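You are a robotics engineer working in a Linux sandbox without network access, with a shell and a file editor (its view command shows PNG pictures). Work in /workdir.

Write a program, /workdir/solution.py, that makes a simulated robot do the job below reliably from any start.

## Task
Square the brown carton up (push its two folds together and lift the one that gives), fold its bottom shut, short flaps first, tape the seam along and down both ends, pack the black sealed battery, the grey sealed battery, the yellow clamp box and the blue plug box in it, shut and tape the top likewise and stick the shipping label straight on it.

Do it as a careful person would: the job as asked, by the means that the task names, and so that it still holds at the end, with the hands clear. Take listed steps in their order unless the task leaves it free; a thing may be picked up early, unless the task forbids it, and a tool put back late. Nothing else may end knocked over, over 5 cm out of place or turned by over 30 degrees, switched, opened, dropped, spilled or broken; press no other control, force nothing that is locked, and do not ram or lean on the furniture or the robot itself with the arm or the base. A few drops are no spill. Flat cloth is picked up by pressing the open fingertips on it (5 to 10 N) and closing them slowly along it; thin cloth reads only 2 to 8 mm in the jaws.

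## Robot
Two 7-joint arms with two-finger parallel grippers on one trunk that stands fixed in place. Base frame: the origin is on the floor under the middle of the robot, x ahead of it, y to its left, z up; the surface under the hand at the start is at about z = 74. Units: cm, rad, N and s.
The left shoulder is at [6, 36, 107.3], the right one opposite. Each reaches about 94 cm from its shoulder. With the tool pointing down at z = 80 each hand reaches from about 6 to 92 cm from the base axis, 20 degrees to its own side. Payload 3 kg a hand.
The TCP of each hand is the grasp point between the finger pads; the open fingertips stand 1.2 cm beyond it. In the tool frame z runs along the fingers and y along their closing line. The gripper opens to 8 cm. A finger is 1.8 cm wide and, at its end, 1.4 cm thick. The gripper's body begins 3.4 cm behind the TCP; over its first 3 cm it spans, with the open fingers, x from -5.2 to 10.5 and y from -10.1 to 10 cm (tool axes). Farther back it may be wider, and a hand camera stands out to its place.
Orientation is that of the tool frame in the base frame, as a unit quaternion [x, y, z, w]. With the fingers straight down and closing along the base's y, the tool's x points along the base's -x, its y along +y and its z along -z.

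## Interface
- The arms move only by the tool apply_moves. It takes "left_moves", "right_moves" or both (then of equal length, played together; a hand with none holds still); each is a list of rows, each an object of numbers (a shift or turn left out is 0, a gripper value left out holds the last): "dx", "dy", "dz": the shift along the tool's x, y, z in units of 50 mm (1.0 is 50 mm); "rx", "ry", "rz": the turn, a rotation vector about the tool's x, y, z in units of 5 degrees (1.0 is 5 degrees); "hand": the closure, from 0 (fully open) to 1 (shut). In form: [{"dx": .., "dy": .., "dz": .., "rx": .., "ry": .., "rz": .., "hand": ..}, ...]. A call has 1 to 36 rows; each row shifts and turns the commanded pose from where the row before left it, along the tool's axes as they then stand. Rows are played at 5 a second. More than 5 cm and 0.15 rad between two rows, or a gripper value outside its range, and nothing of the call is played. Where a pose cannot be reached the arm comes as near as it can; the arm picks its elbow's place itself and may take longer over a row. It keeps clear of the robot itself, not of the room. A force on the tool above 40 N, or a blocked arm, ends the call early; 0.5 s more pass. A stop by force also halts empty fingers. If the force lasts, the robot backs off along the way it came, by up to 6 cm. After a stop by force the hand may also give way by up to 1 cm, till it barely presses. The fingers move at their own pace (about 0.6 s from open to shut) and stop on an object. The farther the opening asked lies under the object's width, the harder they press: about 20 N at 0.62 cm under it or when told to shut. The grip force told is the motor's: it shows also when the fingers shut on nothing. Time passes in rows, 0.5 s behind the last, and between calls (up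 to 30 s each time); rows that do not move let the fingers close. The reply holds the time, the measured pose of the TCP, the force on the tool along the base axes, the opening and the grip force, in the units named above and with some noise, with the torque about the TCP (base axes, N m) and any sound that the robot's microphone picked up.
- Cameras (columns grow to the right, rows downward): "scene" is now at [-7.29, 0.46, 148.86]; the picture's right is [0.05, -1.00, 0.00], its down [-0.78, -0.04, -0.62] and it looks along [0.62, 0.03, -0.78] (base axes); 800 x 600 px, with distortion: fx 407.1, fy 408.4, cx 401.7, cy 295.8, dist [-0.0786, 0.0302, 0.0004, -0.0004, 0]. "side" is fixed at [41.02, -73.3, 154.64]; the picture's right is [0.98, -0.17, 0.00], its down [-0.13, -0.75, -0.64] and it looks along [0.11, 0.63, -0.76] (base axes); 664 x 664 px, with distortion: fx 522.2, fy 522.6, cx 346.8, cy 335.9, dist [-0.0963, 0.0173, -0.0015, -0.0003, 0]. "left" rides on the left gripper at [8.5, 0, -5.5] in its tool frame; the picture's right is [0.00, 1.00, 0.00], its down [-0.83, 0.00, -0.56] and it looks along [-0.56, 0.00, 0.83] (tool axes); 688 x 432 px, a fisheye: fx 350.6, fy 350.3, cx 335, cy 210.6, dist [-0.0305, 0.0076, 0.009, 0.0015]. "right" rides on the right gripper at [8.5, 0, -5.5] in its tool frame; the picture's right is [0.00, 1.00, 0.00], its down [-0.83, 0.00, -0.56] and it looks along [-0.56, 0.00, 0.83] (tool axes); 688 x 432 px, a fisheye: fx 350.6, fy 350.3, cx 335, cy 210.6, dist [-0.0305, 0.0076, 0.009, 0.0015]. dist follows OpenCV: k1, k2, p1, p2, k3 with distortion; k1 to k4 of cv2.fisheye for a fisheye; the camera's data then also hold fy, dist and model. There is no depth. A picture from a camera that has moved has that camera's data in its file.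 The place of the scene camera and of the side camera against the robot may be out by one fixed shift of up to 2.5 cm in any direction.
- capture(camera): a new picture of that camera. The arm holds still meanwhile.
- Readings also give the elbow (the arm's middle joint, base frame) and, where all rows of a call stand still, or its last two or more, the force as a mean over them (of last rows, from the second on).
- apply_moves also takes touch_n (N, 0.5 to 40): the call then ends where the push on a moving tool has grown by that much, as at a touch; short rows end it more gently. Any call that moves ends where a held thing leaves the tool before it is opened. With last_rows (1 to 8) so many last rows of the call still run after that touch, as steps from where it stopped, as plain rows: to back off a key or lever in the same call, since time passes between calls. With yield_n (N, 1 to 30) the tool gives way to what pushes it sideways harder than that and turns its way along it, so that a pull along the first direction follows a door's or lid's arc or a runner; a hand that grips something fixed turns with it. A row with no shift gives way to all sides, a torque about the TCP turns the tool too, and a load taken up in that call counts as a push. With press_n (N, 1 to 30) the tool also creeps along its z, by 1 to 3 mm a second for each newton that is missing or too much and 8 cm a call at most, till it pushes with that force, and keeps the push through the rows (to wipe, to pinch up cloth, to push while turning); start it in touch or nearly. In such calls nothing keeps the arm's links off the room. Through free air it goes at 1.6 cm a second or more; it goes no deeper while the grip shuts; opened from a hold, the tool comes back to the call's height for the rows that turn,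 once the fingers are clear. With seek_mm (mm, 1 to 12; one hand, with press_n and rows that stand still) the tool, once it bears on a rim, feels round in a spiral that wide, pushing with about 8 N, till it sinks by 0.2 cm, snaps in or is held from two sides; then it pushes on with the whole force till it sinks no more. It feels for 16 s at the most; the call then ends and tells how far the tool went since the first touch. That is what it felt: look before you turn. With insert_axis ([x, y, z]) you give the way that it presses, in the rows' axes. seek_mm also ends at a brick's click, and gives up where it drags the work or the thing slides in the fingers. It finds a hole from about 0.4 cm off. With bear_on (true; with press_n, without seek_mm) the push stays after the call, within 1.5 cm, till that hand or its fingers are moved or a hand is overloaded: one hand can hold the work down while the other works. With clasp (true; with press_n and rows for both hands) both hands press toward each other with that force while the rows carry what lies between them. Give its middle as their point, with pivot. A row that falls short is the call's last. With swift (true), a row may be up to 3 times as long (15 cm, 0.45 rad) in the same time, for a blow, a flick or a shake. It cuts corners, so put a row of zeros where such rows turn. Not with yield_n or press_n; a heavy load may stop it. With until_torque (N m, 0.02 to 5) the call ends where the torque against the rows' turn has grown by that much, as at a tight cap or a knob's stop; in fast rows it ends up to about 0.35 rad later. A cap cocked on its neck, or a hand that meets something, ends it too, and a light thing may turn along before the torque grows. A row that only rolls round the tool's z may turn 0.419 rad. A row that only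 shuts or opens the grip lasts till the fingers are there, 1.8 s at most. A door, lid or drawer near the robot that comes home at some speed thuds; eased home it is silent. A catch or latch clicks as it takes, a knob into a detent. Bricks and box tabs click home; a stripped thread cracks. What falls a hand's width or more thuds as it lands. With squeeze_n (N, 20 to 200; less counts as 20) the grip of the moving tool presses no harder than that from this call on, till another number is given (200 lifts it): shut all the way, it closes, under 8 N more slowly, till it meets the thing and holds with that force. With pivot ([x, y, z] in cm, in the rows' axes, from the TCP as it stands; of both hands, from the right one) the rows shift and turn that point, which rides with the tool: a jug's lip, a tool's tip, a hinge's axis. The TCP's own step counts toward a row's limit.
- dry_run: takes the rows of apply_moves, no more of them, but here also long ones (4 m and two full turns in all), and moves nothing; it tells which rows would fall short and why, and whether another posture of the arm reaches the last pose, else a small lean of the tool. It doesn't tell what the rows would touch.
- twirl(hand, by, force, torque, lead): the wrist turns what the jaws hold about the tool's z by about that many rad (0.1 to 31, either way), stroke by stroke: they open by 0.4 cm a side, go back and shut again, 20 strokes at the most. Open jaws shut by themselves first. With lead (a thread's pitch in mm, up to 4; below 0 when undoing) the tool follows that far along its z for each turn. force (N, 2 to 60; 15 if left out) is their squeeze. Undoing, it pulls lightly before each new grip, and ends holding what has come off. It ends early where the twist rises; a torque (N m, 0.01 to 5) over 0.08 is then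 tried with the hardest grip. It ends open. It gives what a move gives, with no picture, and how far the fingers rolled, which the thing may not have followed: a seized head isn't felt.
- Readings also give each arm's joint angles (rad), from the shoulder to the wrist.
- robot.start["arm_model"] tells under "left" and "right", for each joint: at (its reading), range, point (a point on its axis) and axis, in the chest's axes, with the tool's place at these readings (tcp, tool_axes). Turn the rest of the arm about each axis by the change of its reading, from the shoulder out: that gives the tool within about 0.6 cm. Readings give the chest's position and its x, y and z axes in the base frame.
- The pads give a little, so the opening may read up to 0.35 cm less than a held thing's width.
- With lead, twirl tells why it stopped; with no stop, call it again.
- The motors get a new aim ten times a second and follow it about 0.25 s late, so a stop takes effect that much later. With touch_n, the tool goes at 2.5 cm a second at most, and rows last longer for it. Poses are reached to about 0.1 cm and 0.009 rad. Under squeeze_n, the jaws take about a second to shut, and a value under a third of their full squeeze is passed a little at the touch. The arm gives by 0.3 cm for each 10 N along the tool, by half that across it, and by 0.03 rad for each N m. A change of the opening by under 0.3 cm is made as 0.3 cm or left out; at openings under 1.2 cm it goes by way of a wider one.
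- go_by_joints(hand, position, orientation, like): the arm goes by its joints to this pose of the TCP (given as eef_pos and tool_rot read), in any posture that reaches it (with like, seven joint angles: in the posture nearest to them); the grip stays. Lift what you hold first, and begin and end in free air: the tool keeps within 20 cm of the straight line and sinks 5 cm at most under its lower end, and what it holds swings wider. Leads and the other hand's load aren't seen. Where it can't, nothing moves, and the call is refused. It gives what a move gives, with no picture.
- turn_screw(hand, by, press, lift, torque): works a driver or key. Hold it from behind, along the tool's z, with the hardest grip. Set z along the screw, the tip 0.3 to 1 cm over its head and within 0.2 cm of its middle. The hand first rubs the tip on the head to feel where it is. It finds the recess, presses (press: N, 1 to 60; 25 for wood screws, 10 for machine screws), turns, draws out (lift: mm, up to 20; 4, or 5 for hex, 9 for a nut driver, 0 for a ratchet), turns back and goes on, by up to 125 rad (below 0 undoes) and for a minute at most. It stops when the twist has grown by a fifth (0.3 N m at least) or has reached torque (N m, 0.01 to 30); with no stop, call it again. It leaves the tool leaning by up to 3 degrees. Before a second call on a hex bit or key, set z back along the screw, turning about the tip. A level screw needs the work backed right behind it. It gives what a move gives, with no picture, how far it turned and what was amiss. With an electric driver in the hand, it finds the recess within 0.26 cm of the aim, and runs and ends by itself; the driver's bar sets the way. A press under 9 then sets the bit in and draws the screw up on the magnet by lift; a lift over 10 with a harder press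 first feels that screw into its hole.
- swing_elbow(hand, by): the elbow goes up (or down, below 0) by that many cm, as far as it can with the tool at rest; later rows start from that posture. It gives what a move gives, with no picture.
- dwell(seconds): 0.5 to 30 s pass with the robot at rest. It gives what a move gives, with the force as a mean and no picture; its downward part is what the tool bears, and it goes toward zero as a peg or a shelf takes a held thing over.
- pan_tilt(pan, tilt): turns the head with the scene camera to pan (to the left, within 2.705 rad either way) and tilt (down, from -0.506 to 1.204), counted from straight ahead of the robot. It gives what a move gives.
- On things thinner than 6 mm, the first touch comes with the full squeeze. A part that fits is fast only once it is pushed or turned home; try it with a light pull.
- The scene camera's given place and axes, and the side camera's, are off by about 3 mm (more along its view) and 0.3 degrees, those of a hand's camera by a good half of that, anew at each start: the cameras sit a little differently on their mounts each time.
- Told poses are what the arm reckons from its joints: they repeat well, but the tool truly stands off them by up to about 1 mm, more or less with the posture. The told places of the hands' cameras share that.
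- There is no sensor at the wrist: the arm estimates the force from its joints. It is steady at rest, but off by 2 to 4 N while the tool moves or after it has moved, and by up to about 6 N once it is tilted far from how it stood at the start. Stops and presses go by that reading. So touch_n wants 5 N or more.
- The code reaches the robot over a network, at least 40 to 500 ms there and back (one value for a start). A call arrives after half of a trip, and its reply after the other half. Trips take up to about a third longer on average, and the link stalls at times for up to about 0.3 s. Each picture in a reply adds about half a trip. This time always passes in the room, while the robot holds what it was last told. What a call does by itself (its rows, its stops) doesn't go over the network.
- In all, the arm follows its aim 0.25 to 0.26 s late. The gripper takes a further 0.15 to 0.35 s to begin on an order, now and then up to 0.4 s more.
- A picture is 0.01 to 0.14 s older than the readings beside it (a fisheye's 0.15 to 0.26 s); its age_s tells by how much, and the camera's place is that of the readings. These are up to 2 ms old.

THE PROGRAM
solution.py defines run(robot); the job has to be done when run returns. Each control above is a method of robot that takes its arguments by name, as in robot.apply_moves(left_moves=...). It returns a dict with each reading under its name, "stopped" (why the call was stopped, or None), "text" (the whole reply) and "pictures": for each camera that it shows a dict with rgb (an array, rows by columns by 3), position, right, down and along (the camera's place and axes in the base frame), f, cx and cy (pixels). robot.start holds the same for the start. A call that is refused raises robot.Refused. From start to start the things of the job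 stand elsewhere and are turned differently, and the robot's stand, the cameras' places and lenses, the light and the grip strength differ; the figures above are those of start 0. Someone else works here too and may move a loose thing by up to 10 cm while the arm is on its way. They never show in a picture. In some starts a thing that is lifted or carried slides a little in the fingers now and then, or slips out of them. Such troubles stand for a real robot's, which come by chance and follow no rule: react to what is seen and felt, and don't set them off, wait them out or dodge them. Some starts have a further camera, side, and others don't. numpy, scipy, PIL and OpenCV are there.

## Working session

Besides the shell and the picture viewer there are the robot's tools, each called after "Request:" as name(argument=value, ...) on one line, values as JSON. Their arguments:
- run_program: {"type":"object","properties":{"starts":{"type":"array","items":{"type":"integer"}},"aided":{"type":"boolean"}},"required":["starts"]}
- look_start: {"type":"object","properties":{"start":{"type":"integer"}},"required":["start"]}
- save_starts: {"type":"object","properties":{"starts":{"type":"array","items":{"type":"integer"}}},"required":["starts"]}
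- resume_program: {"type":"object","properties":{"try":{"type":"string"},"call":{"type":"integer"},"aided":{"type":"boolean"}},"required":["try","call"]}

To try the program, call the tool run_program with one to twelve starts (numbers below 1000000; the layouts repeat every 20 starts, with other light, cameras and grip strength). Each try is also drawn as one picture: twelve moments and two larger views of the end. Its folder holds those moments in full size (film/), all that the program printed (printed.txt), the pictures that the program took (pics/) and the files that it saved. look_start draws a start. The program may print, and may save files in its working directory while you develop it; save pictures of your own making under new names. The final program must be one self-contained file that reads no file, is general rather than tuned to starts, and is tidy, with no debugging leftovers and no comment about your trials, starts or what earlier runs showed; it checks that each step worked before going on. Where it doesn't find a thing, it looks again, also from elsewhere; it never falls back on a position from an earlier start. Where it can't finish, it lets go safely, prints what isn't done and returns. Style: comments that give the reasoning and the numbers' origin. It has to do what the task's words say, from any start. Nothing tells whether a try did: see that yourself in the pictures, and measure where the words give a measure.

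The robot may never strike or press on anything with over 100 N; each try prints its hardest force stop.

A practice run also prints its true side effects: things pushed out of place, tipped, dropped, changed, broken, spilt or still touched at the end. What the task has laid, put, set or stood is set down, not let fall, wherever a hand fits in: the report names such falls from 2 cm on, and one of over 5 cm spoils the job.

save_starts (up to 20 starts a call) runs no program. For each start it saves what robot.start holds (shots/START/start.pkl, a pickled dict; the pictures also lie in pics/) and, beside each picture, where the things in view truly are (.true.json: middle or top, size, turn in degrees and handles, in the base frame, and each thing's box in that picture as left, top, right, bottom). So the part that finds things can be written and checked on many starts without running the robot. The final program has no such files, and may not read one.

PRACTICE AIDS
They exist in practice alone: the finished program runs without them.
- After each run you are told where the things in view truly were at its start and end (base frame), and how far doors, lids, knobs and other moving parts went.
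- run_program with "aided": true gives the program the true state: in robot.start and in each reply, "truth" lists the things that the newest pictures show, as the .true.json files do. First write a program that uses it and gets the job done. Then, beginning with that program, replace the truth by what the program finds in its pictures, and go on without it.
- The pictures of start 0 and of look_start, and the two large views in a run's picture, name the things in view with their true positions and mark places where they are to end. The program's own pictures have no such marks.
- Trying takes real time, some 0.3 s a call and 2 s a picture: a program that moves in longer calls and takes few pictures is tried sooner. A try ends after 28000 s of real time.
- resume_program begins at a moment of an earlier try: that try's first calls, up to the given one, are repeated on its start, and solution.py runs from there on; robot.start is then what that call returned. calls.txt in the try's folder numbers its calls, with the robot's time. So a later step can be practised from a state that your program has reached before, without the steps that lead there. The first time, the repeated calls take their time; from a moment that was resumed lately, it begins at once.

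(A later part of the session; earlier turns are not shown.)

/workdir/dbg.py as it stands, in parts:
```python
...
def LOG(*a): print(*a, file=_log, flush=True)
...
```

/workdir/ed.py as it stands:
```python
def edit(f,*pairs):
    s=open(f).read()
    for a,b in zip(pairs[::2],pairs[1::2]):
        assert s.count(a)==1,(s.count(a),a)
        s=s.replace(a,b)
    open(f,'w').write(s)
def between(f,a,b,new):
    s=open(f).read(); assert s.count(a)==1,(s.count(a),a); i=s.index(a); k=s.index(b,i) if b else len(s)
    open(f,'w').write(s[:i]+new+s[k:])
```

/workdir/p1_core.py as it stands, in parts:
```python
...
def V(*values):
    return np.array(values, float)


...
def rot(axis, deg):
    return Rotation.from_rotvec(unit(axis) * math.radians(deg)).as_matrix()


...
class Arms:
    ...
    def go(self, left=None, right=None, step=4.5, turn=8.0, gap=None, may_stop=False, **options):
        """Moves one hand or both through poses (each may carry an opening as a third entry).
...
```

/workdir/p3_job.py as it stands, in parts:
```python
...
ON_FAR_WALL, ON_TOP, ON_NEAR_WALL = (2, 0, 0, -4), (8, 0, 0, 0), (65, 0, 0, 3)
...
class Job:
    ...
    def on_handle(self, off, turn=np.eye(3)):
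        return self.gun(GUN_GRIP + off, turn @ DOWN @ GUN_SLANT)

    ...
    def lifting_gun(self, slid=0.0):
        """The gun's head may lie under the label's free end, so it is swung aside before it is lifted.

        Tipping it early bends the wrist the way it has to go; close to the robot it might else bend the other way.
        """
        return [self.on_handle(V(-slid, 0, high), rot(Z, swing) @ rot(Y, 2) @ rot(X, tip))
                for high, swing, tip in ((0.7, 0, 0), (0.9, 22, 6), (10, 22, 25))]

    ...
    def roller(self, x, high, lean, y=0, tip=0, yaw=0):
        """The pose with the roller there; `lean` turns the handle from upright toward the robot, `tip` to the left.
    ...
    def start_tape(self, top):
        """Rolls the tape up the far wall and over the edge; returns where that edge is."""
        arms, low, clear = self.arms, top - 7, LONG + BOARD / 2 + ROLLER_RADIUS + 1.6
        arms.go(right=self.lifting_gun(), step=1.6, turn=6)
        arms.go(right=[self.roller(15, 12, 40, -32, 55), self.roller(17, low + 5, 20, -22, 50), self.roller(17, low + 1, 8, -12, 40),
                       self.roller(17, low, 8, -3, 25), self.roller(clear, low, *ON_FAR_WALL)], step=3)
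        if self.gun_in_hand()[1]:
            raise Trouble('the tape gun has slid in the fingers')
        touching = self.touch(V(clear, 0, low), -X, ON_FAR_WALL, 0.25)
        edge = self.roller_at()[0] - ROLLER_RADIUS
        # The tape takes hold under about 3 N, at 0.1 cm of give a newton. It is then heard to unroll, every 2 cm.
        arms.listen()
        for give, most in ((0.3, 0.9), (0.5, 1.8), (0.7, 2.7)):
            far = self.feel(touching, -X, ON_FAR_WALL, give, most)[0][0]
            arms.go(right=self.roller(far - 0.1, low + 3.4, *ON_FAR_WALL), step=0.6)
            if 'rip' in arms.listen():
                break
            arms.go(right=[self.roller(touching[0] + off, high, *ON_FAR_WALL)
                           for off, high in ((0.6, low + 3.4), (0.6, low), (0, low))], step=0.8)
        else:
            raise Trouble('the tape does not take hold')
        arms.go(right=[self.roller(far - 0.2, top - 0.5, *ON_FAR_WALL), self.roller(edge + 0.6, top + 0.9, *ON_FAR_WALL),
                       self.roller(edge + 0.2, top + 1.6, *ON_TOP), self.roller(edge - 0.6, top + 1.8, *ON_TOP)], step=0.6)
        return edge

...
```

```bash
cd /workdir && cat > t30_way.py <<'E'
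def ways(j,top,low,clear):
    L=[j.on_handle(V(0, 0, high), rot(Z, swing) @ rot(Y, 2) @ rot(X, tip)) for high, swing, tip in ((0.9, 22, 6), (11.5, 22, 25))]
    yield L+[j.roller(14, 15, 40, -31, 55), j.roller(17, max(low + 5,13.5), 20, -21, 50), j.roller(17, low + 1, 8, -12, 40), j.roller(17, low, 8, -3, 25)]
    yield [j.roller(-8, 12, 42, -23, 50, 20), j.roller(0, 12, 50, -28, 60, 20)]+L[::-1]
E
python3 t30.py | cut -c1-170 | sed 's/([^)]*)//g' | awk '{print}' | sort -k4 | head -50; grep -n "LOG" p1_core.py p2_vision.py p3_job.py
```

```text
13 4   F  2.0@1.1 B  2.0@3.6 L  4.8@4.9 low20.2 | F  2.9@2.8 B  1.3@0.0 L 20.7@1.5 low9.0
      F  2.0@1.1 B  2.0@3.6 L  0.3@4.9 low20.2 | F  2.7@1.8 B  7.1@0.0 L 20.5@1.4 low9.0
      F  2.2@1.2 B  2.0@3.6 L  0.6@4.9 low20.2 | F  2.8@2.8 B  7.1@0.0 L 17.0@2.9 low9.0
      F  3.5@1.2 B  2.0@3.6 L  0.8@4.9 low20.2 | F  5.5@2.8 B  7.1@0.0 L 23.7@1.4 low9.0
      F  2.1@1.1 B  2.0@3.6 L  1.0@4.9 low20.2 | F  1.8@1.5 B  7.1@0.0 L 23.3@1.5 low9.0
      F  2.2@1.2 B  2.0@3.6 L  1.7@4.1 low20.2 | F  1.7@1.5 B  7.1@0.0 L 20.6@1.4 low9.0
      F  2.2@1.2 B  2.0@3.6 L  3.1@4.9 low20.2 | F  1.2@1.4 B  7.1@0.0 L 23.9@1.4 low9.0
      F  2.5@1.1 B  2.0@3.6 L  3.8@4.2 low20.2 | F  2.8@2.8 B  7.1@0.0 L 22.8@1.5 low9.0
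      F  2.2@1.2 B  2.0@3.6 L  4.4@4.8 low20.2 | F  3.5@2.8 B  7.1@0.0 L 21.7@2.9 low9.0
      F  2.0@1.1 B  2.0@3.6 L  6.0@4.0 low20.2 | F  2.5@2.8 B  7.1@0.0 L 20.0@2.9 low9.0
      F  2.2@1.2 B  2.0@3.6 L  7.8@4.0 low20.2 | F  3.6@2.8 B  7.1@0.0 L 22.8@2.9 low9.0
      F  2.2@1.1 B  2.0@3.6 L  9.2@4.0 low20.2 | F  2.4@2.8 B  7.1@0.0 L 21.6@2.9 low9.0
      F  2.2@1.2 B  2.0@3.6 L  9.2@4.0 low20.2 | F  2.9@2.8 B  7.1@0.0 L 22.1@2.9 low9.0
      F  2.2@1.2 B  2.0@3.6 L  9.8@4.0 low20.2 | F  3.3@2.8 B  7.1@0.0 L 25.2@2.9 low9.0
      F  2.0@1.1 B  2.0@3.6 L -0.6@4.0 low20.2 | F  2.5@2.8 B  7.1@0.0 L 18.1@1.2 low9.0
      F  2.2@1.2 B  2.0@3.6 L -0.7@4.9 low20.2 | F  4.9@2.8 B  7.1@0.0 L 20.0@1.5 low9.0
      F  2.2@1.2 B  2.0@3.6 L 10.5@4.0 low20.2 | F  3.0@2.8 B  7.1@0.0 L 21.1@2.9 low9.0
      F  2.8@0.2 B  2.0@3.6 L 13.3@4.0 low20.2 | F  2.8@2.8 B  7.1@0.0 L 22.3@2.9 low9.0
      F  2.2@1.2 B  2.0@3.6 L 13.3@4.0 low20.2 | F  3.1@2.8 B  7.1@0.0 L 22.0@2.9 low9.0
      F  2.2@1.2 B  2.0@3.6 L 13.9@4.0 low20.2 | F  3.1@2.8 B  7.1@0.0 L 21.6@2.9 low9.0
      F  3.0@1.6 B  2.0@3.6 L 16.9@4.0 low20.2 | F  3.1@2.4 B  7.1@0.0 L 21.7@2.9 low9.0
7 4   F  2.1@1.1 B  2.0@3.6 L  4.0@4.0 low20.2 | F  3.1@1.6 B  1.3@0.0 L 18.3@1.2 low9.0
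9 4   F  2.2@1.2 B  2.0@3.6 L  5.1@4.9 low20.2 | F  1.8@1.4 B  1.3@0.0 L 23.2@1.4 low9.0
14 4   F  2.2@1.2 B  2.0@3.6 L  6.1@4.4 low20.2 | F  1.8@1.5 B  1.3@0.0 L 20.5@1.5 low9.0
11 4   F  2.2@1.2 B  2.0@3.6 L  7.8@4.9 low20.2 | F  1.4@1.4 B  1.3@0.0 L 24.3@1.5 low9.0
2 4   F  2.2@1.2 B  2.0@3.6 L  8.3@4.9 low20.2 | F  3.3@2.8 B  1.3@0.0 L 21.6@2.9 low9.0
4 4   F  2.2@1.2 B  2.0@3.6 L 10.1@4.0 low20.2 | F  3.1@1.6 B  1.3@0.0 L 20.6@2.9 low9.0
15 4   F  2.2@1.2 B  2.0@3.6 L 11.3@4.0 low20.2 | F  3.7@2.8 B  1.3@0.0 L 22.3@2.9 low9.0
0 4   F  2.2@1.2 B  2.0@3.6 L 13.4@4.0 low20.2 | F  3.7@2.8 B  1.3@0.0 L 21.8@2.9 low9.0
5 4   F  2.2@1.2 B  2.0@3.6 L 13.5@4.9 low20.2 | F  2.7@2.8 B  1.3@0.0 L 21.9@2.9 low9.0
16 4   F  2.2@1.2 B  2.0@3.6 L 13.6@4.0 low20.2 | F  3.5@2.8 B  1.3@0.0 L 25.2@2.9 low9.0
17 4   F  2.2@1.2 B  2.0@3.6 L 17.6@4.9 low20.2 | F  3.0@2.8 B  1.3@0.0 L 21.9@2.9 low9.0
19 4   F  2.3@1.2 B  2.0@3.6 L  4.7@4.9 low20.2 | F  3.1@2.8 B  1.3@0.0 L 17.3@2.9 low9.0
6 4   F  2.3@1.2 B  2.0@3.6 L 13.4@4.9 low20.2 | F  2.9@2.8 B  1.3@0.0 L 22.2@2.9 low9.0
12 4   F  2.4@1.2 B  2.0@3.6 L  3.5@4.9 low20.2 | F  5.1@2.8 B  1.3@0.0 L 19.9@1.5 low9.0
10 4   F  2.4@1.2 B  2.0@3.6 L 17.7@4.8 low20.2 | F  3.4@2.8 B  1.3@0.0 L 21.7@2.9 low9.0
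3 4   F  2.6@1.1 B  2.0@3.6 L  8.6@4.5 low20.2 | F  3.2@2.8 B  1.3@0.0 L 23.3@1.5 low9.0
18 4   F  2.7@0.2 B  2.0@3.6 L 17.2@4.9 low20.2 | F  2.7@2.8 B  1.3@0.0 L 22.2@2.9 low9.0
8 4   F  3.0@1.6 B  2.0@3.6 L 21.4@4.1 low20.2 | F  3.7@2.4 B  1.3@0.0 L 22.1@2.9 low9.0
1 4   F  3.7@1.2 B  2.0@3.6 L  4.8@4.9 low20.2 | F  6.1@2.8 B  1.3@0.0 L 23.6@1.4 low9.0
p3_job.py:1275:        LOG('# label', yaw - place.yaw, fit)
```

```bash
cd /workdir && cat > e14.py <<'E'
from ed import *
edit('p3_job.py',
"for high, swing, tip in ((0.7, 0, 0), (0.9, 22, 6), (10, 22, 25))]",
"for high, swing, tip in ((0.7, 0, 0), (0.9, 22, 6), (11.5, 22, 25))]",
"""        arms.go(right=[self.roller(15, 12, 40, -32, 55), self.roller(17, low + 5, 20, -22, 50), self.roller(17, low + 1, 8, -12, 40),
                       self.roller(17, low, 8, -3, 25), self.roller(clear, low, *ON_FAR_WALL)], step=3)
""",
"""        # The first two of these poses keep the gun's roll 2 cm over the label's feeder.
        arms.go(right=[self.roller(14, 15, 40, -31, 55), self.roller(17, max(low + 5, 13.5), 20, -21, 50),
                       self.roller(17, low + 1, 8, -12, 40), self.roller(17, low, 8, -3, 25),
                       self.roller(clear, low, *ON_FAR_WALL)], step=3)
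""",
"        LOG('# label', yaw - place.yaw, fit)\n", "")
E
PYTHONPATH=. python3 e14.py; cat mk; sed -n '75,500p' p3_job.py
```

```text
#!/usr/bin/env python3
"""mk [final] | mk [last=N] [run step]"""
import sys,json,glob
a=sys.argv[1:]; src=''.join(open('/workdir/'+f).read() for f in ('p1_core.py','p2_vision.py','p3_job.py'))
if a!=['final']:
    last=99; res=None
    ex=open('/workdir/'+a.pop(0)[2:]).read() if a and a[0].startswith('x=') else ''
    if a and a[0].startswith('last='): last=int(a.pop(0)[5:])
    if a:
        d=glob.glob('/workdir/runs/'+a[0]+'*')[0]; res=[r for r in map(json.loads,open(d+'/steps.jsonl')) if r['step']==int(a[1])][0]
        c=[l.split() for l in open(d+'/calls.txt') if l[0].isdigit()]
        print('try',d.split('/')[-1],'call',[l[0] for l in c if float(l[1])<=res['t']+.051 and l[3]!='dry_run'][-1])
    src+=open('/workdir/dbg.py').read()+'inf = math.inf\nRESUME = %r\nLAST = %d\n'%(res,last)
    if ex: src+=ex+'\ndef run(robot):\n    j=Job(robot); _job[0]=j; vars(j).update(_load(RESUME["state"])); experiment(j,j.arms)\n'
compile(src,'s','exec'); open('/workdir/solution.py','w').write(src)
class Job:
    def __init__(self, robot):
        self.robot, self.arms = robot, Arms(robot)
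        self.shift = V(0, 0, 0)     # how far the scene camera stands off its told place
        self.edges = self.flat = self.gun = self.label = self.leaflet = None
        self.items = {}             # the goods that are still on the table
        self.start = self.station = None        # where the flat is squared, and where the carton is worked on
        self.box, self.crease, self.flaps = None, ON_FLAPS, UPRIGHT
        self.filled = math.inf      # the area that the goods in the carton covered at the last look
        self.opened = 0.0           # the angle of the lying carton's short walls
        self.home = None            # where the tape gun lay before it was taken
        self.askew = 0.0            # by how much the tape gun has turned in the jaws
        self.free = HANDS           # the hands that hold no flap
        self.put_back = {}          # for a hand that carries something, how to set that down

    # -------------------------------------------------------------------------- after trouble

    def let_go(self):
        """Sets down what the hands carry and takes them out of the way, an empty hand first."""
        arms, failures = self.arms, (Trouble, self.robot.Refused)
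        arms.settle(*HANDS)
        self.free = HANDS
        for hand in sorted(HANDS, key=lambda hand: hand in self.put_back):
            put_back = self.put_back.pop(hand, None)
            with contextlib.suppress(*failures):
                if put_back and arms.gap(hand) > 1.5:
                    put_back()
            with contextlib.suppress(*failures):
                if put_back and arms.gap(hand) > 1.5 and arms.now[hand + '_finger_force'] > 8:
                    # That failed, so the thing is lowered right where it is.
                    arms.one(hand, shifted(arms.aim[hand], (TABLE + 2 - arms.aim[hand][0][2]) * Z), step=1, touch_n=10)
                arms.jaws(min(OPEN, arms.gap(hand) + 2.5), hand)
                arms.one(hand, backed(arms.aim[hand], 6), step=2, may_stop=True)
                self.park([hand])

    def attempt(self, step, look_again, times=3):
        """Runs a step; after trouble the hands let go, and it starts over from a fresh look."""
        for _ in range(times - 1):
            try:
                return step()
            except (Trouble, self.robot.Refused):
                self.let_go()
                look_again()
        return step()

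    # -------------------------------------------------------------------------- looking

    def view(self, camera):
        data = self.arms.take(self.robot.capture(camera=camera))['pictures'][camera]
        if camera == 'scene':
            return View(data, self.shift)
        return View(data, hand=(self.arms.pose(camera)[1], self.arms.gap(camera)))

    def park(self, hands=None):
        """High and wide, where the arms hide nothing from the scene camera and have room to unwind."""
        poses = {hand: (V(42, 42 * SIDE[hand], TABLE + 36), rolled(hand, 45)) for hand in hands or self.free}
        self.arms.travel(36, OPEN, may_stop=True, **poses)
        for hand, pose in poses.items():
            self.arms.unwind(hand, pose)

    def watch(self, middle):
        """Pictures from both sides, 45 degrees from above, with the fingers 8 cm over the tallest flap.

        The scene camera stands in for a hand that is busy.
        """
        between = V(min(middle[0], 58) - 8, np.clip(middle[1], -8, 14), TABLE + 44)
        self.arms.travel(34, OPEN, may_stop=True, **{hand: look_pose(between + 27 * SIDE[hand] * Y, middle, SIDE[hand] * Y)
                                                     for hand in self.free})
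        return [self.view(hand if hand in self.free else 'scene') for hand in HANDS]

    def look_around(self):
        """Pictures from one place after another, for as long as the caller wants more."""
        self.park()
        yield self.view('scene')
        ahead = [(hand, look_pose(V(45, y, TABLE + 46), V(60, y, TABLE), -X))
                 for hand, y in (('left', 30), ('right', -28), ('left', 5), ('left', 55), ('right', -52))]
        behind = [(hand, look_pose(V(67, 5 + 17 * side, TABLE + 44), V(67, 5, TABLE), side * Y)) for hand, side in SIDE.items()]
        for hand, pose in (behind if self.box else []) + ahead:
            if hand in self.free:
                self.arms.travel(34, may_stop=True, **{hand: pose})
                yield self.view(hand)
                self.park()

    def find(self, name, search, first=None, least=0.55):
        """Searches the first picture and, if the thing doesn't fit well there, further ones."""
        best, best_fit = None, 0.0
        for view in itertools.chain([first] if first else [], self.look_around()):
            found, fit = search(view)
            if fit >= least:
                return found
            if fit > best_fit:
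                best, best_fit = found, fit
        if best_fit < 0.7 * least:
            raise Trouble('the %s was not found' % name)
        return best

    def tools(self, gun=True):
        """The label's feeder and the tape gun, as solids."""
        return [solid(self.label, (-5.7, -5.9, 0), (8.3, 5.9, LABEL_HIGH))] + [solid(self.gun, *part) for part in GUN_PARTS if gun]

    def fixtures(self, gun=True):
        """The things that have to stay where they are."""
        return self.tools(gun) + [solid(self.leaflet, (0, -21, 0), (12, 21, 31), lean=30.6)]

    def goods(self, but=None):
        return [solid(item.place, -V(*item.size) * (0.5, 0.5, 0), V(*item.size) * (0.5, 0.5, 1) + TERMINALS * Z)
                for name, item in self.items.items() if name != but]

    def find_item(self, name, first=None):
        def search(view):
            within = on_table(self.edges, 1) & (np.linalg.norm(PLAN - SHOULDER[:2], axis=2) < 97)
            if 'right' not in self.free:                    # that arm is in the picture, and it is grey and black too
                within &= PLAN[..., 1] > self.box.y - 12
            if self.box:
                within &= ~hidden_by(view, self.box.point(block((-LONG, -SHORT, 0), (LONG, SHORT, self.crease))), 1)
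            for thing in self.tools():
                within &= ~hidden_by(view, corners([thing]), 1)
            return search_item(view, name, within)

        self.items[name] = self.find(name, search, first, 0.5)

    def find_gun(self, first=None):
        self.gun = self.find('tape gun', lambda view: search_gun(view, on_table(self.edges)), first)

    def find_flat(self, first=None):
        self.flat = self.find('carton', lambda view: search_flat(view, on_table(self.edges, -8)), first, 0.4)

    def see_flat(self):
        for _ in range(2):
            views = self.watch(self.flat.point(FLAT.mean((0, 1))))
            place, fit = match(views, 'brown', FLAT, [(self.flat.x, self.flat.y, self.flat.yaw)], (3, 3, 8))
            if fit > 0.5:
                self.flat = place
                return
            self.find_flat()
        raise Trouble('the flat carton was not seen clearly')

    def see_tube(self):
        """Updates the place of the lying carton and the angle of its short walls."""
        for _ in range(2):
            views, near = self.watch(self.flat.point(6 * Z)), (self.flat.x, self.flat.y, self.flat.yaw)
            rough = max((climb(lambda p: overlap(views, 'brown', tube(p)), (*near, angle), (2, 2, 6, 10), 2)
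                         for angle in (10, 30, 55, 90)), key=lambda found: found[1])[0]
            numbers, fit = refine(views, 'brown', tube, rough, (2, 2, 8, 10))
            self.flat, self.opened = Place(*numbers[:3]), numbers[3]
            if fit > 0.4:
                return
        raise Trouble('the opened carton was not seen clearly')

    def see_box(self, *guesses):
        """Updates the place of the standing carton and how far its flaps are folded in, from guesses at those."""
        def shape(numbers):
            return carton(numbers, self.crease)

        def fitted(flaps):
            start = (self.box.x, self.box.y, self.box.yaw, 0, *flaps)
            rough = climb(lambda p: overlap(views, 'brown', shape(p)), start, (2, 2, 6, 0, 0, 0, 0, 0), 2)[0]
            return refine(views, 'brown', shape, rough, (2, 2, 8, 3, 12, 12, 12, 12), (2, 1.2, 0.8, 0.5, 0.35))

        views = self.watch(self.box.point(self.crease * Z))
        numbers, fit = max(map(fitted, guesses or [self.flaps]), key=lambda found: found[1])
        if fit < 0.45:
            raise Trouble('the carton does not stand as it should')
        self.box, self.flaps = Place(*numbers[:3]), tuple(numbers[4:])

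    def survey(self):
        self.arms.take(self.robot.pan_tilt(pan=0.0, tilt=0.9))
        self.park()
        scene = self.view('scene')
        self.edges = self.find('table', lambda view: (table_edges(view), float(table_edges(view) is not None)), scene)
        self.find_flat(scene)
        rough = self.flat
        self.see_flat()
        # The hands' cameras stand where they are told to, so the carton shows the scene camera's shift.
        faces = self.flat.point(FLAT)
        shift, fit = refine([scene], 'brown', lambda p: faces - p, self.flat.origin - rough.origin, (3, 3, 3),
                            (3, 2, 1, 0.6, 0.4))
        if fit > 0.4 and np.linalg.norm(shift) < 4:
            self.shift, scene.eye = shift, scene.eye + shift
            self.edges = table_edges(scene) or self.edges
        self.find_gun(scene)
        self.label = self.find('label', lambda view: search_label(view, on_table(self.edges, 1)), scene)
        leaflet, fit = search_leaflet(scene, self.edges)
        # If the card isn't made out, the hands keep off the strip at the table's back where it could stand.
        self.leaflet = leaflet if fit > 0.3 else Place(self.edges[1] - 30, 0, 0)
        for name in GOODS:
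            self.find_item(name, scene)

    def see_table(self):
        """After trouble with the lying carton, the goods may have been pushed too."""
        self.see_lying()
        self.park()
        scene = self.view('scene')
        for name in GOODS:
            self.find_item(name, scene)

    # -------------------------------------------------------------------------- handling the goods

    def choose_grip(self, name):
        """The grip from above with the least slant that is in reach and clear of everything else."""
        item, ways = self.items[name], []
        middle = item.place.point((item.size[2] - GRIP_DEPTH) * Z)
        outward = np.sign(item.place.local(middle + middle - SHOULDER)[:2] + 1e-9)
        others = self.fixtures() + self.goods(but=name)
        for pitch, lean, end in itertools.product((0, 16, 30, -16), (0, 12, -12), (1, -1)):
            axes = item.place.axes @ rot(Y, -pitch * outward[0]) @ rot(X, lean * outward[1]) @ frame(-Z, end * X)
            roll = swing_and_roll('left', axes)[1]
            room = clearance(hand_cloud((middle, axes), item.size[1] + 2.4), others)
            cramped = max(0, NEAR_REACH - 1.5 - np.linalg.norm((middle - 18 * axes[:, 2] - SHOULDER)[:2]))    # the wrist
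            if -60 < roll < 165 and room > -0.3:
                cost = abs(pitch) + 2 * abs(lean) + abs(roll - 45) / 20 + 40 * max(0, 1 - room) + 15 * cramped
                ways.append((cost, (middle, axes)))
        for _, grip in sorted(ways, key=lambda way: way[0]):
            if self.arms.reaches('left', way_over('left', self.arms.aim['left'], backed(grip, 11), 16) + [grip]):
                return grip
        raise Trouble('the %s cannot be reached' % name)

    def still_there(self, name):
        """Looks with the left hand's camera; if the item has gone, finds it anew."""
        view, before = self.view('left'), self.items[name].place
        item, fit = see_item([view], name, [(before.x, before.y, before.yaw)])
        if fit < 0.55:
            self.find_item(name, view)
            return False
        item.place = Place(item.place.x, item.place.y, before.yaw + wrap(item.place.yaw - before.yaw, 180))
        self.items[name] = item
        return item.place.apart(before) < 2.5 and abs(item.place.yaw - before.yaw) < 15

    def holds(self, item):
        return abs(self.arms.gap('left') - item.size[1]) < 0.7

    def still_holds(self, item):
        """After a stop: fingers that have lost the item need a moment to close."""
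        self.arms.wait(1)
        return self.holds(item)

    def pick(self, name):
        """Takes an item with the left hand and lifts it; returns the grip in the item's own frame."""
        arms = self.arms
        for _ in range(8):
            grip, before = self.choose_grip(name), self.items[name].place
            arms.travel(self.carrying_height(), OPEN, left=backed(grip, 11))
            if not self.still_there(name):
                continue
            item = self.items[name]
            local = V(0, 0, item.size[2] - GRIP_DEPTH), before.axes.T @ grip[1]
            grip, opening = item.place(*local), min(OPEN, item.size[1] + 2.4)
            arms.go(left=backed(grip, 4.5), gap=opening)
            if not arms.go(left=grip, step=0.5, touch_n=12):
                arms.jaws(0, 'left', squeeze_n=60 if 'battery' in name else 20)         # the boxes are thin card
                self.put_back['left'] = lambda: self.set_down(item, local, item.place)
                if self.holds(item) and not arms.go(left=shifted(grip, 8 * Z), step=2, may_stop=True) and self.holds(item):
                    return local
                del self.put_back['left']
            arms.jaws(opening, 'left')
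            arms.go(left=backed(grip, 11))
        raise Trouble('the %s could not be picked up' % name)

    def carrying_height(self):
        """Of the TCP, so that an item passes over the other goods or over the carton's open flaps."""
        return 14 if self.box is None else 27

    def carry(self, item, goal):
        """Returns whether the item is still in the fingers there."""
        arms = self.arms
        stopped = arms.go(left=way_over('left', arms.aim['left'], goal, self.carrying_height()), step=3.5, may_stop=True)
        if stopped and self.still_holds(item):
            raise Trouble('the %s could not be carried to its place' % item.name)
        if stopped or not self.holds(item):
            self.put_back.pop('left', None)
            return False
        return True

    def set_down(self, item, local, place):
        """Returns whether the item arrived. It may have slid in the fingers, so the table is felt for."""
        grip = place(*local)
        if not self.carry(item, shifted(grip, 6.5 * Z)):
            return False
        self.arms.go(left=grip, step=0.4, touch_n=10)
        if self.arms.pose('left')[0][2] > grip[0][2] + 3 and self.still_holds(item):
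            raise Trouble('something is in the way of the %s' % item.name)
        self.arms.jaws(min(OPEN, item.size[1] + 2.4), 'left')
        self.put_back.pop('left', None)
        self.arms.go(left=shifted(grip, 8 * Z))
        item.place = place
        return True

    def kept_free(self, route=()):
        """The cells of the plan that the carton and the hands need."""
        busy = footprint(self.station.point(WORKING_ROOM), 1.5)
        if self.box is None:
            busy |= footprint(self.start.point(SQUARING_ROOM), 1.5)
            busy |= footprint(self.start.point(cloud(((-14, -16, 0), (14, 16, 0)))), 1)
        for place in route:
            busy |= footprint(place.point(FLAT), 2)
        return busy

    def free_spots(self, name, busy):
        """Places left of the station, clear of all else, where the open fingers fit round the item."""
        long, wide = self.items[name].size[:2]
        bodies = ~on_table(self.edges, 2)
        for thing in self.fixtures() + self.goods(but=name):
            bodies |= footprint(corners([thing]))
        busy = busy | bodies
        for other in self.items.values():
            if other.name != name:
                busy |= footprint(other.place.point([(0, side * (other.size[1] / 2 + 3.5), 0) for side in (1, -1)]), 1)
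        reach = np.linalg.norm(PLAN - SHOULDER[:2], axis=2)
        near = (NEAR_REACH < reach) & (reach < EASY_REACH) & (PLAN[..., 0] > 32) & (PLAN[..., 1] > self.station.y + 17)
        spots = []
        for yaw in (0, 90):
            free = near.copy()
            for mask, size in ((busy, (long + 1.5, wide + 1.5)), (bodies, (4, wide + 8))):
                cells = np.ceil(2 * V(*size)).astype(int)[::1 if yaw == 0 else -1]
                free &= cv2.dilate(mask.astype(np.uint8), np.ones(cells, np.uint8)) == 0
            spots += [Place(x, y, yaw) for x, y in PLAN[::2, ::2][free[::2, ::2]]]
        # Filling up from the corner next to the station leaves the most room for the next one.
        return sorted(spots, key=lambda spot: math.hypot(spot.x - self.station.x - 10, spot.y - self.station.y - 25))

    def set_aside(self, name, local, busy):
        item, others = self.items[name], self.fixtures() + self.goods(but=name)
        tried = []
        for spot in self.free_spots(name, busy):
            for place in (spot, Place(spot.x, spot.y, spot.yaw + 180)):
                grip = place(*local)
                if (not -60 < swing_and_roll('left', grip[1])[1] < 135
                        or any(place.apart(other) < 4 and place.yaw == other.yaw for other in tried)):
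                    continue
                tried.append(place)
                way = way_over('left', self.arms.aim['left'], grip, self.carrying_height())
                if clearance(hand_cloud(grip, item.size[1] + 2.4), others) > 0.8 and self.arms.reaches('left', way):
                    if not self.set_down(item, local, place):
                        self.find_item(name)
                    return
        raise Trouble('there is no room for the %s' % name)

    # -------------------------------------------------------------------------- making room

    def choose_station(self):
        """Both arms work best 52 cm ahead and a little to the left; the fixtures may ask for more."""
        fixtures = self.fixtures()

        def first_clear(places, room):
            rooms = [min(1.0, clearance(place.point(room), fixtures)) for place in places]
            return places[int(np.argmax(rooms))]

        xs = [x for x in (52, 51, 50, 49, 48) if x > self.edges[0] + 14] or [self.edges[0] + 14]
        self.station = first_clear([Place(x, y, 0) for y in range(7, 15) for x in xs], WORKING_ROOM)
        # Squaring takes 32 cm to the left, and beyond that the goods need 17 cm of table.
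        first = int(np.clip(self.edges[3] - 49, 5, 13))
        self.start = first_clear([Place(self.station.x, y, -90) for y in range(first, 26)], SQUARING_ROOM)

    def drag_route(self):
        """The flat's way to its start, bowed as little as it takes to pass the fixtures and stay on the table."""
        fixtures, (front, back, _, _) = self.fixtures(), self.edges
        turn = wrap(self.start.yaw - self.flat.yaw)

        def route(bow):
            return [Place(*(self.flat.origin * (1 - t) + self.start.origin * t + bow * sin(180 * t))[:2],
                          self.flat.yaw + turn * t) for t in np.linspace(0, 1, 13)]

        def cost(bow):
            places = route(bow)[1:]
            tight = sum(max(0, 1.5 - clearance(place.point(FLAT_CLOUD), fixtures)) for place in places)
            over = sum(max(0, front + 6 - x, x - 76) for place in places for x in place.point([-9 * X, 15 * X])[:, 0])
            return np.linalg.norm(bow) + 20 * (tight + over)

        return route(min((V(x, y, 0) for x in range(-9, 10, 3) for y in range(-3, 19, 3)), key=cost))

    def clear_way(self, route):
        """Moves the goods out of the carton's way, and to where the left hand can later take them."""
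        busy = self.kept_free(route)

        def in_the_way(item):
            return ((footprint(item.faces()) & busy).any() or item.place.y < self.station.y + 17
                    or not NEAR_REACH - 1.5 < np.linalg.norm((item.place.origin - SHOULDER)[:2]) < EASY_REACH + 4)

        for moved in range(10):
            names = [name for name, item in self.items.items() if in_the_way(item)]
            if not names:
                return moved
            # Those on the left go first, since they may stand where the others are to go.
            name = max(names, key=lambda name: self.items[name].place.y)
            self.set_aside(name, self.pick(name), busy)
        raise Trouble('the goods could not be moved out of the way')

    def drag(self, route):
        """Both hands press on the flat with about 8 N and slide it, 55 degrees at most with one hold."""
        route = [place for place in route if abs(place.yaw - self.flat.yaw) <= 55]
        yaw = wrap(route[len(route) // 2].yaw)
        ahead = 1 if abs(wrap(yaw + 90)) < 120 else -1      # the left hand takes the point that lies further left
        axes, spots = {}, {}
        for hand, side in SIDE.items():
            # The cameras point away from each other, as far as the wrists allow. Hands that stand
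            # one behind the other also keep to their own sides.
            away = frame(-Z, -ahead * side * X)
            rolls = [swing_and_roll(hand, place.axes @ away)[1] for place in route]
            axes[hand] = rot(Z, side * max(0, max(rolls) - 130)) @ away
            spots[hand] = V(3 - 12 * ahead * side, 6.5 * side * cos(self.flat.yaw), 0)
        self.arms.travel(22, OPEN, **{hand: self.flat(spots[hand] + 3.2 * Z, axes[hand]) for hand in HANDS})
        for hand in HANDS:
            self.arms.one(hand, self.flat(spots[hand] + 1.0 * Z, axes[hand]), step=0.3, touch_n=7)
            spots[hand][2] = min(self.arms.pose(hand)[0][2] - TABLE, 2.6) - 0.35
        self.arms.go(**{hand: [place(spots[hand], axes[hand]) for place in route] for hand in HANDS}, step=1.5, turn=3)
        self.arms.go(**{hand: shifted(self.arms.aim[hand], 3 * Z) for hand in HANDS}, step=1.5)
        self.flat = route[-1]

    def lay_out_flat(self):
        for _ in range(7):
            self.choose_station()
            route = self.drag_route()
            if not self.clear_way(route):
                if self.opened < 15 and self.flat.apart(self.start) < 1.5 and abs(wrap(self.flat.yaw + 90)) < 3:
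                    return
                self.drag(route)                            # which also flattens a carton that is half open
            if self.opened < 15:
                self.see_flat()
            else:
                self.see_lying()
        raise Trouble('the flat carton could not be moved into place')

    # -------------------------------------------------------------------------- squaring

    def push_folds(self):
        """The left fingers stop the lower fold, the right ones push the upper one and lift it.
```

```bash
cd /workdir && sed -n '498,742p' p3_job.py
```

```text
    def push_folds(self):
        """The left fingers stop the lower fold, the right ones push the upper one and lift it.

        Folded card springs back by about 42 degrees if it has been held a while, and by far more
        if not, so the walls are held at 135 degrees before they are let go at 90.
        """
        flat, arms = self.flat, self.arms

        def stop(lean, u=-12.5, high=0.12):
            return flat(V(u, 0, high + 1.8 * sin(lean)), frame(slant(X, lean), -X), TIP_AFT)

        def pusher(u, high, lean=12):
            return flat(V(u, 0, high), frame(slant(-X, lean), -X), TIP_FORE)

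        def on_fold(deg, rise, squeeze):
            """Where the upper fold lies at that angle (the walls are 24 and 17 long between their creases)."""
            reach = V(24 + 17 * cos(deg), 0, 17 * sin(deg))
            u, _, high = rot(Y, -rise) @ (reach - squeeze * unit(reach))
            return pusher(u - 12.6, high + 0.48, 12 - 0.17 * max(0, deg - 40))

        arms.travel(16, 6.4, left=stop(5, -13.4, 1.2), right=pusher(30.6, 2))
        arms.go(left=[stop(5, -13.4), stop(5, -12.3)], right=[pusher(30.4, 1.1), pusher(29.6, 1.1)], step=1)
        arms.go(right=[on_fold(*point) for point in ((2, 0, 0), (2, 0, 0.4), (4, 0.5, 0.7), (8, 1, 0.7), (14, 2, 0.6),
                                                     (22, 2, 0.4), (30, 2, 0.3))], step=0.5)
        # The left hand leans away as its wall comes up.
        rest = ((40, 1, 12), (50, 1, 20), (60, 1, 26), (70, 0.7, 28), (76, 0.4, 28), (81, 0, 28))
        arms.go(left=[stop(lean) for _, _, lean in rest], right=[on_fold(deg, rise, 0) for deg, rise, _ in rest],
                step=1.5, turn=5)
        expected = arms.aim['right'][0][2]
        arms.bear('right', 10, rows=4)
        held = arms.aim['right']

        def arc(deg, lift):
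            return shifted(held, flat.axes @ V(17 * (cos(deg) - cos(81)), 0, 17 * (sin(deg) - sin(81)) + lift))

        # The left hand has to make room, so from here on only the press keeps the carton from sliding: 0.45 cm of
        # the arm's give is 15 N. Once the walls are past the upright the press itself bends them, and is eased.
        arms.go(right=[arc(81, -0.45)] * 2)
        arms.go(left=[stop(28, -14, 1), stop(20, -30, 22)], step=3, turn=7)
        if held[0][2] < expected - 1.2:                     # the fingers found no carton under them
            return
        arms.go(right=[arc(deg, np.interp(deg, (97, 117), (-0.45, 0.15))) for deg in np.linspace(81, 132, 14)], step=1.5)
        arms.wait(12)
        arms.go(right=[arc(deg, 0.25) for deg in range(130, 89, -5)] + [arc(90, 0.6), arc(90, 1.2), arc(90, 3)], step=1.5)

    def square(self):
        for _ in range(4):
            if 80 < self.opened < 105:
                return
            self.lay_out_flat()
            self.push_folds()
            self.see_lying()
        if not 80 < self.opened < 105:
            raise Trouble('the carton does not stay square')

    def see_lying(self):
        self.see_tube()
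        if self.opened < 15:
            self.see_flat()

    def turn_over(self, place, look_again, half, wide, below, above, rolls, slopes):
        """Clasps the carton between the open fingertips and turns it about the y of `place()`.

        The walls are `half` from the middle; the carton reaches `wide` ahead and behind, and
        `below` and `above` the hands. The hands roll and slope from the first number to the second.
        """
        arms, whole = self.arms, rolls[1] - rolls[0]

        def hands(deg, off, lift):
            slope = slopes[0] + (slopes[1] - slopes[0]) * deg / whole
            high = wide * sin(deg) + max(below * cos(deg), -above * cos(deg)) + lift
            return {hand: place()(V(0, side * (half + off + 0.9 * abs(sin(slope))), high),
                                  rot(Y, rolls[0] + deg) @ frame(-side * Y, Z) @ rot(Y, -slope), TIP)
                    for hand, side in SIDE.items()}

        def squeeze():
            return (arms.force('left') - arms.force('right')) @ place().axes[:, 1] / 2

        def clasp():
            self.park()
            arms.travel(32, 7.2, **hands(0, 5.5, 5))
            arms.go(**hands(0, 1.0, 0), step=2)
            free = squeeze()
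            for off in (-0.4, -0.6, -0.8, -1.0):            # each arm gives 0.4 cm to 13 N
                arms.go(**hands(0, off, 0), step=0.4)
                if squeeze() - free > 8:
                    return off
            raise Trouble('the hands did not get hold of the carton')

        off = self.attempt(clasp, look_again)
        poses = [hands(deg, off, 1.3) for deg in range(0, whole + 1, 15)]
        arms.go(**{hand: [pose[hand] for pose in poses] for hand in HANDS}, step=2, turn=5)
        poses = [hands(whole, off, 0.1), hands(whole, 0.8, 0.1)]
        arms.go(**{hand: [pose[hand] for pose in poses] for hand in HANDS}, step=0.4)
        arms.go(**hands(whole, 5.5, 5), step=2)
        self.park()

    def stand_up(self):
        """A quarter turn brings the bottom's flaps, which point at the robot, to the top."""
        def look_again():
            self.see_lying()
            self.square()

        self.turn_over(lambda: Place(self.flat.x, self.flat.y, self.flat.yaw + 90), look_again,
                       12.35, 13.6, 8.85, 8.85, (-20, 70), (15, 15))
        self.box, self.crease = Place(self.flat.x, self.flat.y, self.flat.yaw + 180), ON_FLAPS
        self.see_box(UPRIGHT)

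    def turn_upright(self):
        self.turn_over(lambda: self.box, self.see_box, 8.85, 12.35, 11.2, 7.6, (-180, 0), (-30, 22))
        self.crease = ON_BOTTOM
        self.see_box(UPRIGHT)

    # -------------------------------------------------------------------------- folding

    def on_long_flap(self, hand, out=0, radius=6.9, box=None):
        """The pose that pinches that hand's long flap, which leans out by that angle.

        The hands take opposite ends, their cameras turned away from each other.
        """
        side = SIDE[hand]
        turn = rot(X, -side * out)
        return (box or self.box)(V(6 if side > 0 else -8, side * SHORT, self.crease + BOARD) + radius * turn @ Z,
                                 turn @ frame(-Z, side * X))

    def spread_flap(self, most, hold):
        """Carries the carton onto the station by both long flaps, which keeps it square. The right hand
        then bends its flap outward to `most`, so that it stays out of the way, and holds it at `hold`."""
        arms, box, station = self.arms, self.box, self.station
        outs = {'left': 0, 'right': -self.flaps[1] if self.flaps[1] < -15 else 0}
        arms.travel(self.crease + 14, 4.5, **{hand: self.on_long_flap(hand, outs[hand], 12) for hand in HANDS})
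        arms.go(**{hand: self.on_long_flap(hand, outs[hand]) for hand in HANDS}, step=1.5)
        arms.jaws(0, *HANDS, squeeze_n=60)
        if not all(0.1 < arms.gap(hand) < 0.8 for hand in HANDS):
            raise Trouble('the fingers missed a flap')
        turn = wrap(station.yaw - box.yaw)
        route = [Place(*(box.origin * (1 - t) + station.origin * t)[:2], box.yaw + turn * t) for t in np.linspace(0, 1, 7)]
        arms.go(**{hand: [shifted(self.on_long_flap(hand, outs[hand], box=place), 0.6 * Z) for place in route]
                   + [self.on_long_flap(hand, outs[hand], box=station)] for hand in HANDS}, step=2, turn=5)
        self.box, self.flaps = station, (0, SPRING_BACK - most, 0, 0)
        self.bend_flap(outs['right'], most)
        arms.wait(6)
        self.bend_flap(most, hold)
        self.free = ('left',)
        arms.jaws(3.2, 'left')
        arms.go(left=self.on_long_flap('left', 0, 14))

    def bend_flap(self, start, end):
        self.arms.go(right=[self.on_long_flap('right', out) for out in np.linspace(start, end, 5)[1:]], step=1, turn=4)

    def release_flap(self, hold):
        rest = 2 - self.flaps[1]
        self.bend_flap(hold, rest)
        self.arms.jaws(3.2, 'right')
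        self.arms.go(right=self.on_long_flap('right', rest, 14))
        self.free = HANDS

    def fold(self):
        """Folds the short flaps in and the long ones over them.

        The carton is light, so a flap is led by a fingertip on its edge: that push goes down into
        the table, where one against its face would tip the carton. Each is held a moment to set.
        """
        self.see_box()
        if min(self.flaps[:2]) > 35 and min(self.flaps[2:]) > 70:       # an earlier attempt got that far
            return
        arms, box, short, long = self.arms, self.box, self.crease, self.crease + BOARD
        # An earlier attempt may have left flaps part way in; under 8 degrees is only the error of the fit.
        left, _, far, near = (deg * (deg > 8) for deg in self.flaps)
        if max(self.flaps[:2]) > 25 and min(far, near) < 60:
            raise Trouble('a long flap is in the way of the short ones')

        def onward(start, *degs):
            return [start] + [deg for deg in degs if deg > start]

        def short_edge(end, deg, radius=FLAP, dz=0):
            return box(V(end * (LONG - radius * sin(deg)), 0, short + radius * cos(deg) + dz), frame(slant(Y, 20), Y), TIP_AFT)

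        def on_both_short(high, y=-2.8):
            return box(V(0, y, short + high), frame(slant(Y, 25), Y), TIP_AFT)

        def left_edge(deg, radius=FLAP, dz=-0.3):
            return box(V(-10, SHORT - radius * sin(deg), long + radius * cos(deg) + dz),
                       frame(slant(heading(-42), 25), -heading(-42)), TIP_FORE)

        def on_left_flap(high, y):
            return box(V(-2, y, long + BOARD / 2 + high), frame(slant(-Y, 30), Y), TIP_FORE)

        def behind_right_flap(deg, radius):
            return box(V(4, radius * sin(deg) - SHORT - BOARD / 2 * cos(deg), long + radius * cos(deg) + BOARD / 2 * sin(deg)),
                       frame(slant(Y, 50), Y), TIP_FORE if deg < 40 else TIP_AFT)

        arms.travel(short + 16, 0, left=box(V(-4, 24, short + 18), rolled('left', 45)), right=short_edge(1, 0, 12))
        for end, start in ((1, far), (-1, near)):
            if start < 60:
                arms.go(right=[short_edge(end, 0, 12), short_edge(end, start, 9.3)], step=3)
                arms.go(right=[short_edge(end, deg, dz=-0.3) for deg in onward(start, 5, 10, 20, 30, 45, 60, 75, 90, 100, 108)],
                        step=0.8)
                arms.wait(3)
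                arms.go(right=[short_edge(end, *point) for point in ((90,), (70,), (50, 10), (30, 13))], step=1.5)
        # The open fingers hold both short flaps down until the left long one has come over them.
        if left < 30:
            arms.go(right=[on_both_short(12), on_both_short(5)], gap=OPEN, step=3)
            arms.go(right=on_both_short(-0.2), step=1)
            arms.go(left=[left_edge(0, 13), left_edge(left, 9.5)], step=3)
            arms.go(left=[left_edge(deg) for deg in onward(left, 5, 10, 20, 30, 44)], step=0.8, may_stop=True)
            arms.go(right=on_both_short(6, -4.8), step=4)
        out = min(-50, self.flaps[1] - 16)
        arms.go(right=[on_both_short(14, -10.8), behind_right_flap(out, 14)], step=4)
        arms.jaws(2.4, 'right')
        if left >= 30:
            arms.go(left=[left_edge(0, 13), left_edge(left, 11), left_edge(left, 9.5)], step=3)
        way = [left_edge(deg) for deg in onward(left if left >= 30 else 44, 40, 52, 60, 70, 80)] + [left_edge(89, 8.4, 0.1)]
        arms.go(left=way, right=[behind_right_flap(out, radius) for radius in [14] * (len(way) - 2) + [10, 7.2]], step=0.8)
        arms.wait(4)
        # The left hand moves onto its flap's face and presses the carton down while the last flap is pushed over.
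        arms.go(left=[left_edge(70, FLAP, 0.2), left_edge(50, 9, 0.3), left_edge(40, 13), on_left_flap(11, 6),
                      on_left_flap(6, 3.5)], step=3)
        arms.go(left=[on_left_flap(3, 3.5), on_left_flap(0.2, 3)], step=0.8)
        arms.bear('left', 16)
        arms.go(right=[behind_right_flap(deg, 6.8 if deg < 50 else 6) for deg in (-35, -15, 0, 15, 30, 45, 60, 75, 88)], step=1)
        arms.wait(6)
        arms.settle('left')
        arms.go(left=[on_left_flap(*point) for point in ((1, 3), (3, 3.5), (6, 5), (9, 7), (12, 9))],
                right=[behind_right_flap(*point) for point in ((70, 6), (52, 6), (30, 7), (10, 10), (0, 16))], step=2)
        self.see_box((50, 50, 89, 89))
        if min(self.flaps[:2]) < 35 or min(self.flaps[2:]) < 70:
            raise Trouble('the flaps do not stay folded')

    def shut(self):
        def look_again():
            right = min(0, self.flaps[1])
            self.see_box(self.flaps, (0, right, 66, 0), (10, right, 75, 75), (45, right, 89, 89), (50, 50, 89, 89))

        self.attempt(self.fold, look_again)

    def fold_bottom(self):
        self.attempt(lambda: self.spread_flap(64, 34), self.see_box)
        self.release_flap(34)
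        self.shut()

    # -------------------------------------------------------------------------- taping

    def gun_goal(self):
        """Just short of the gun's own place; or, if it has to be turned over first, where there is room for that."""
```

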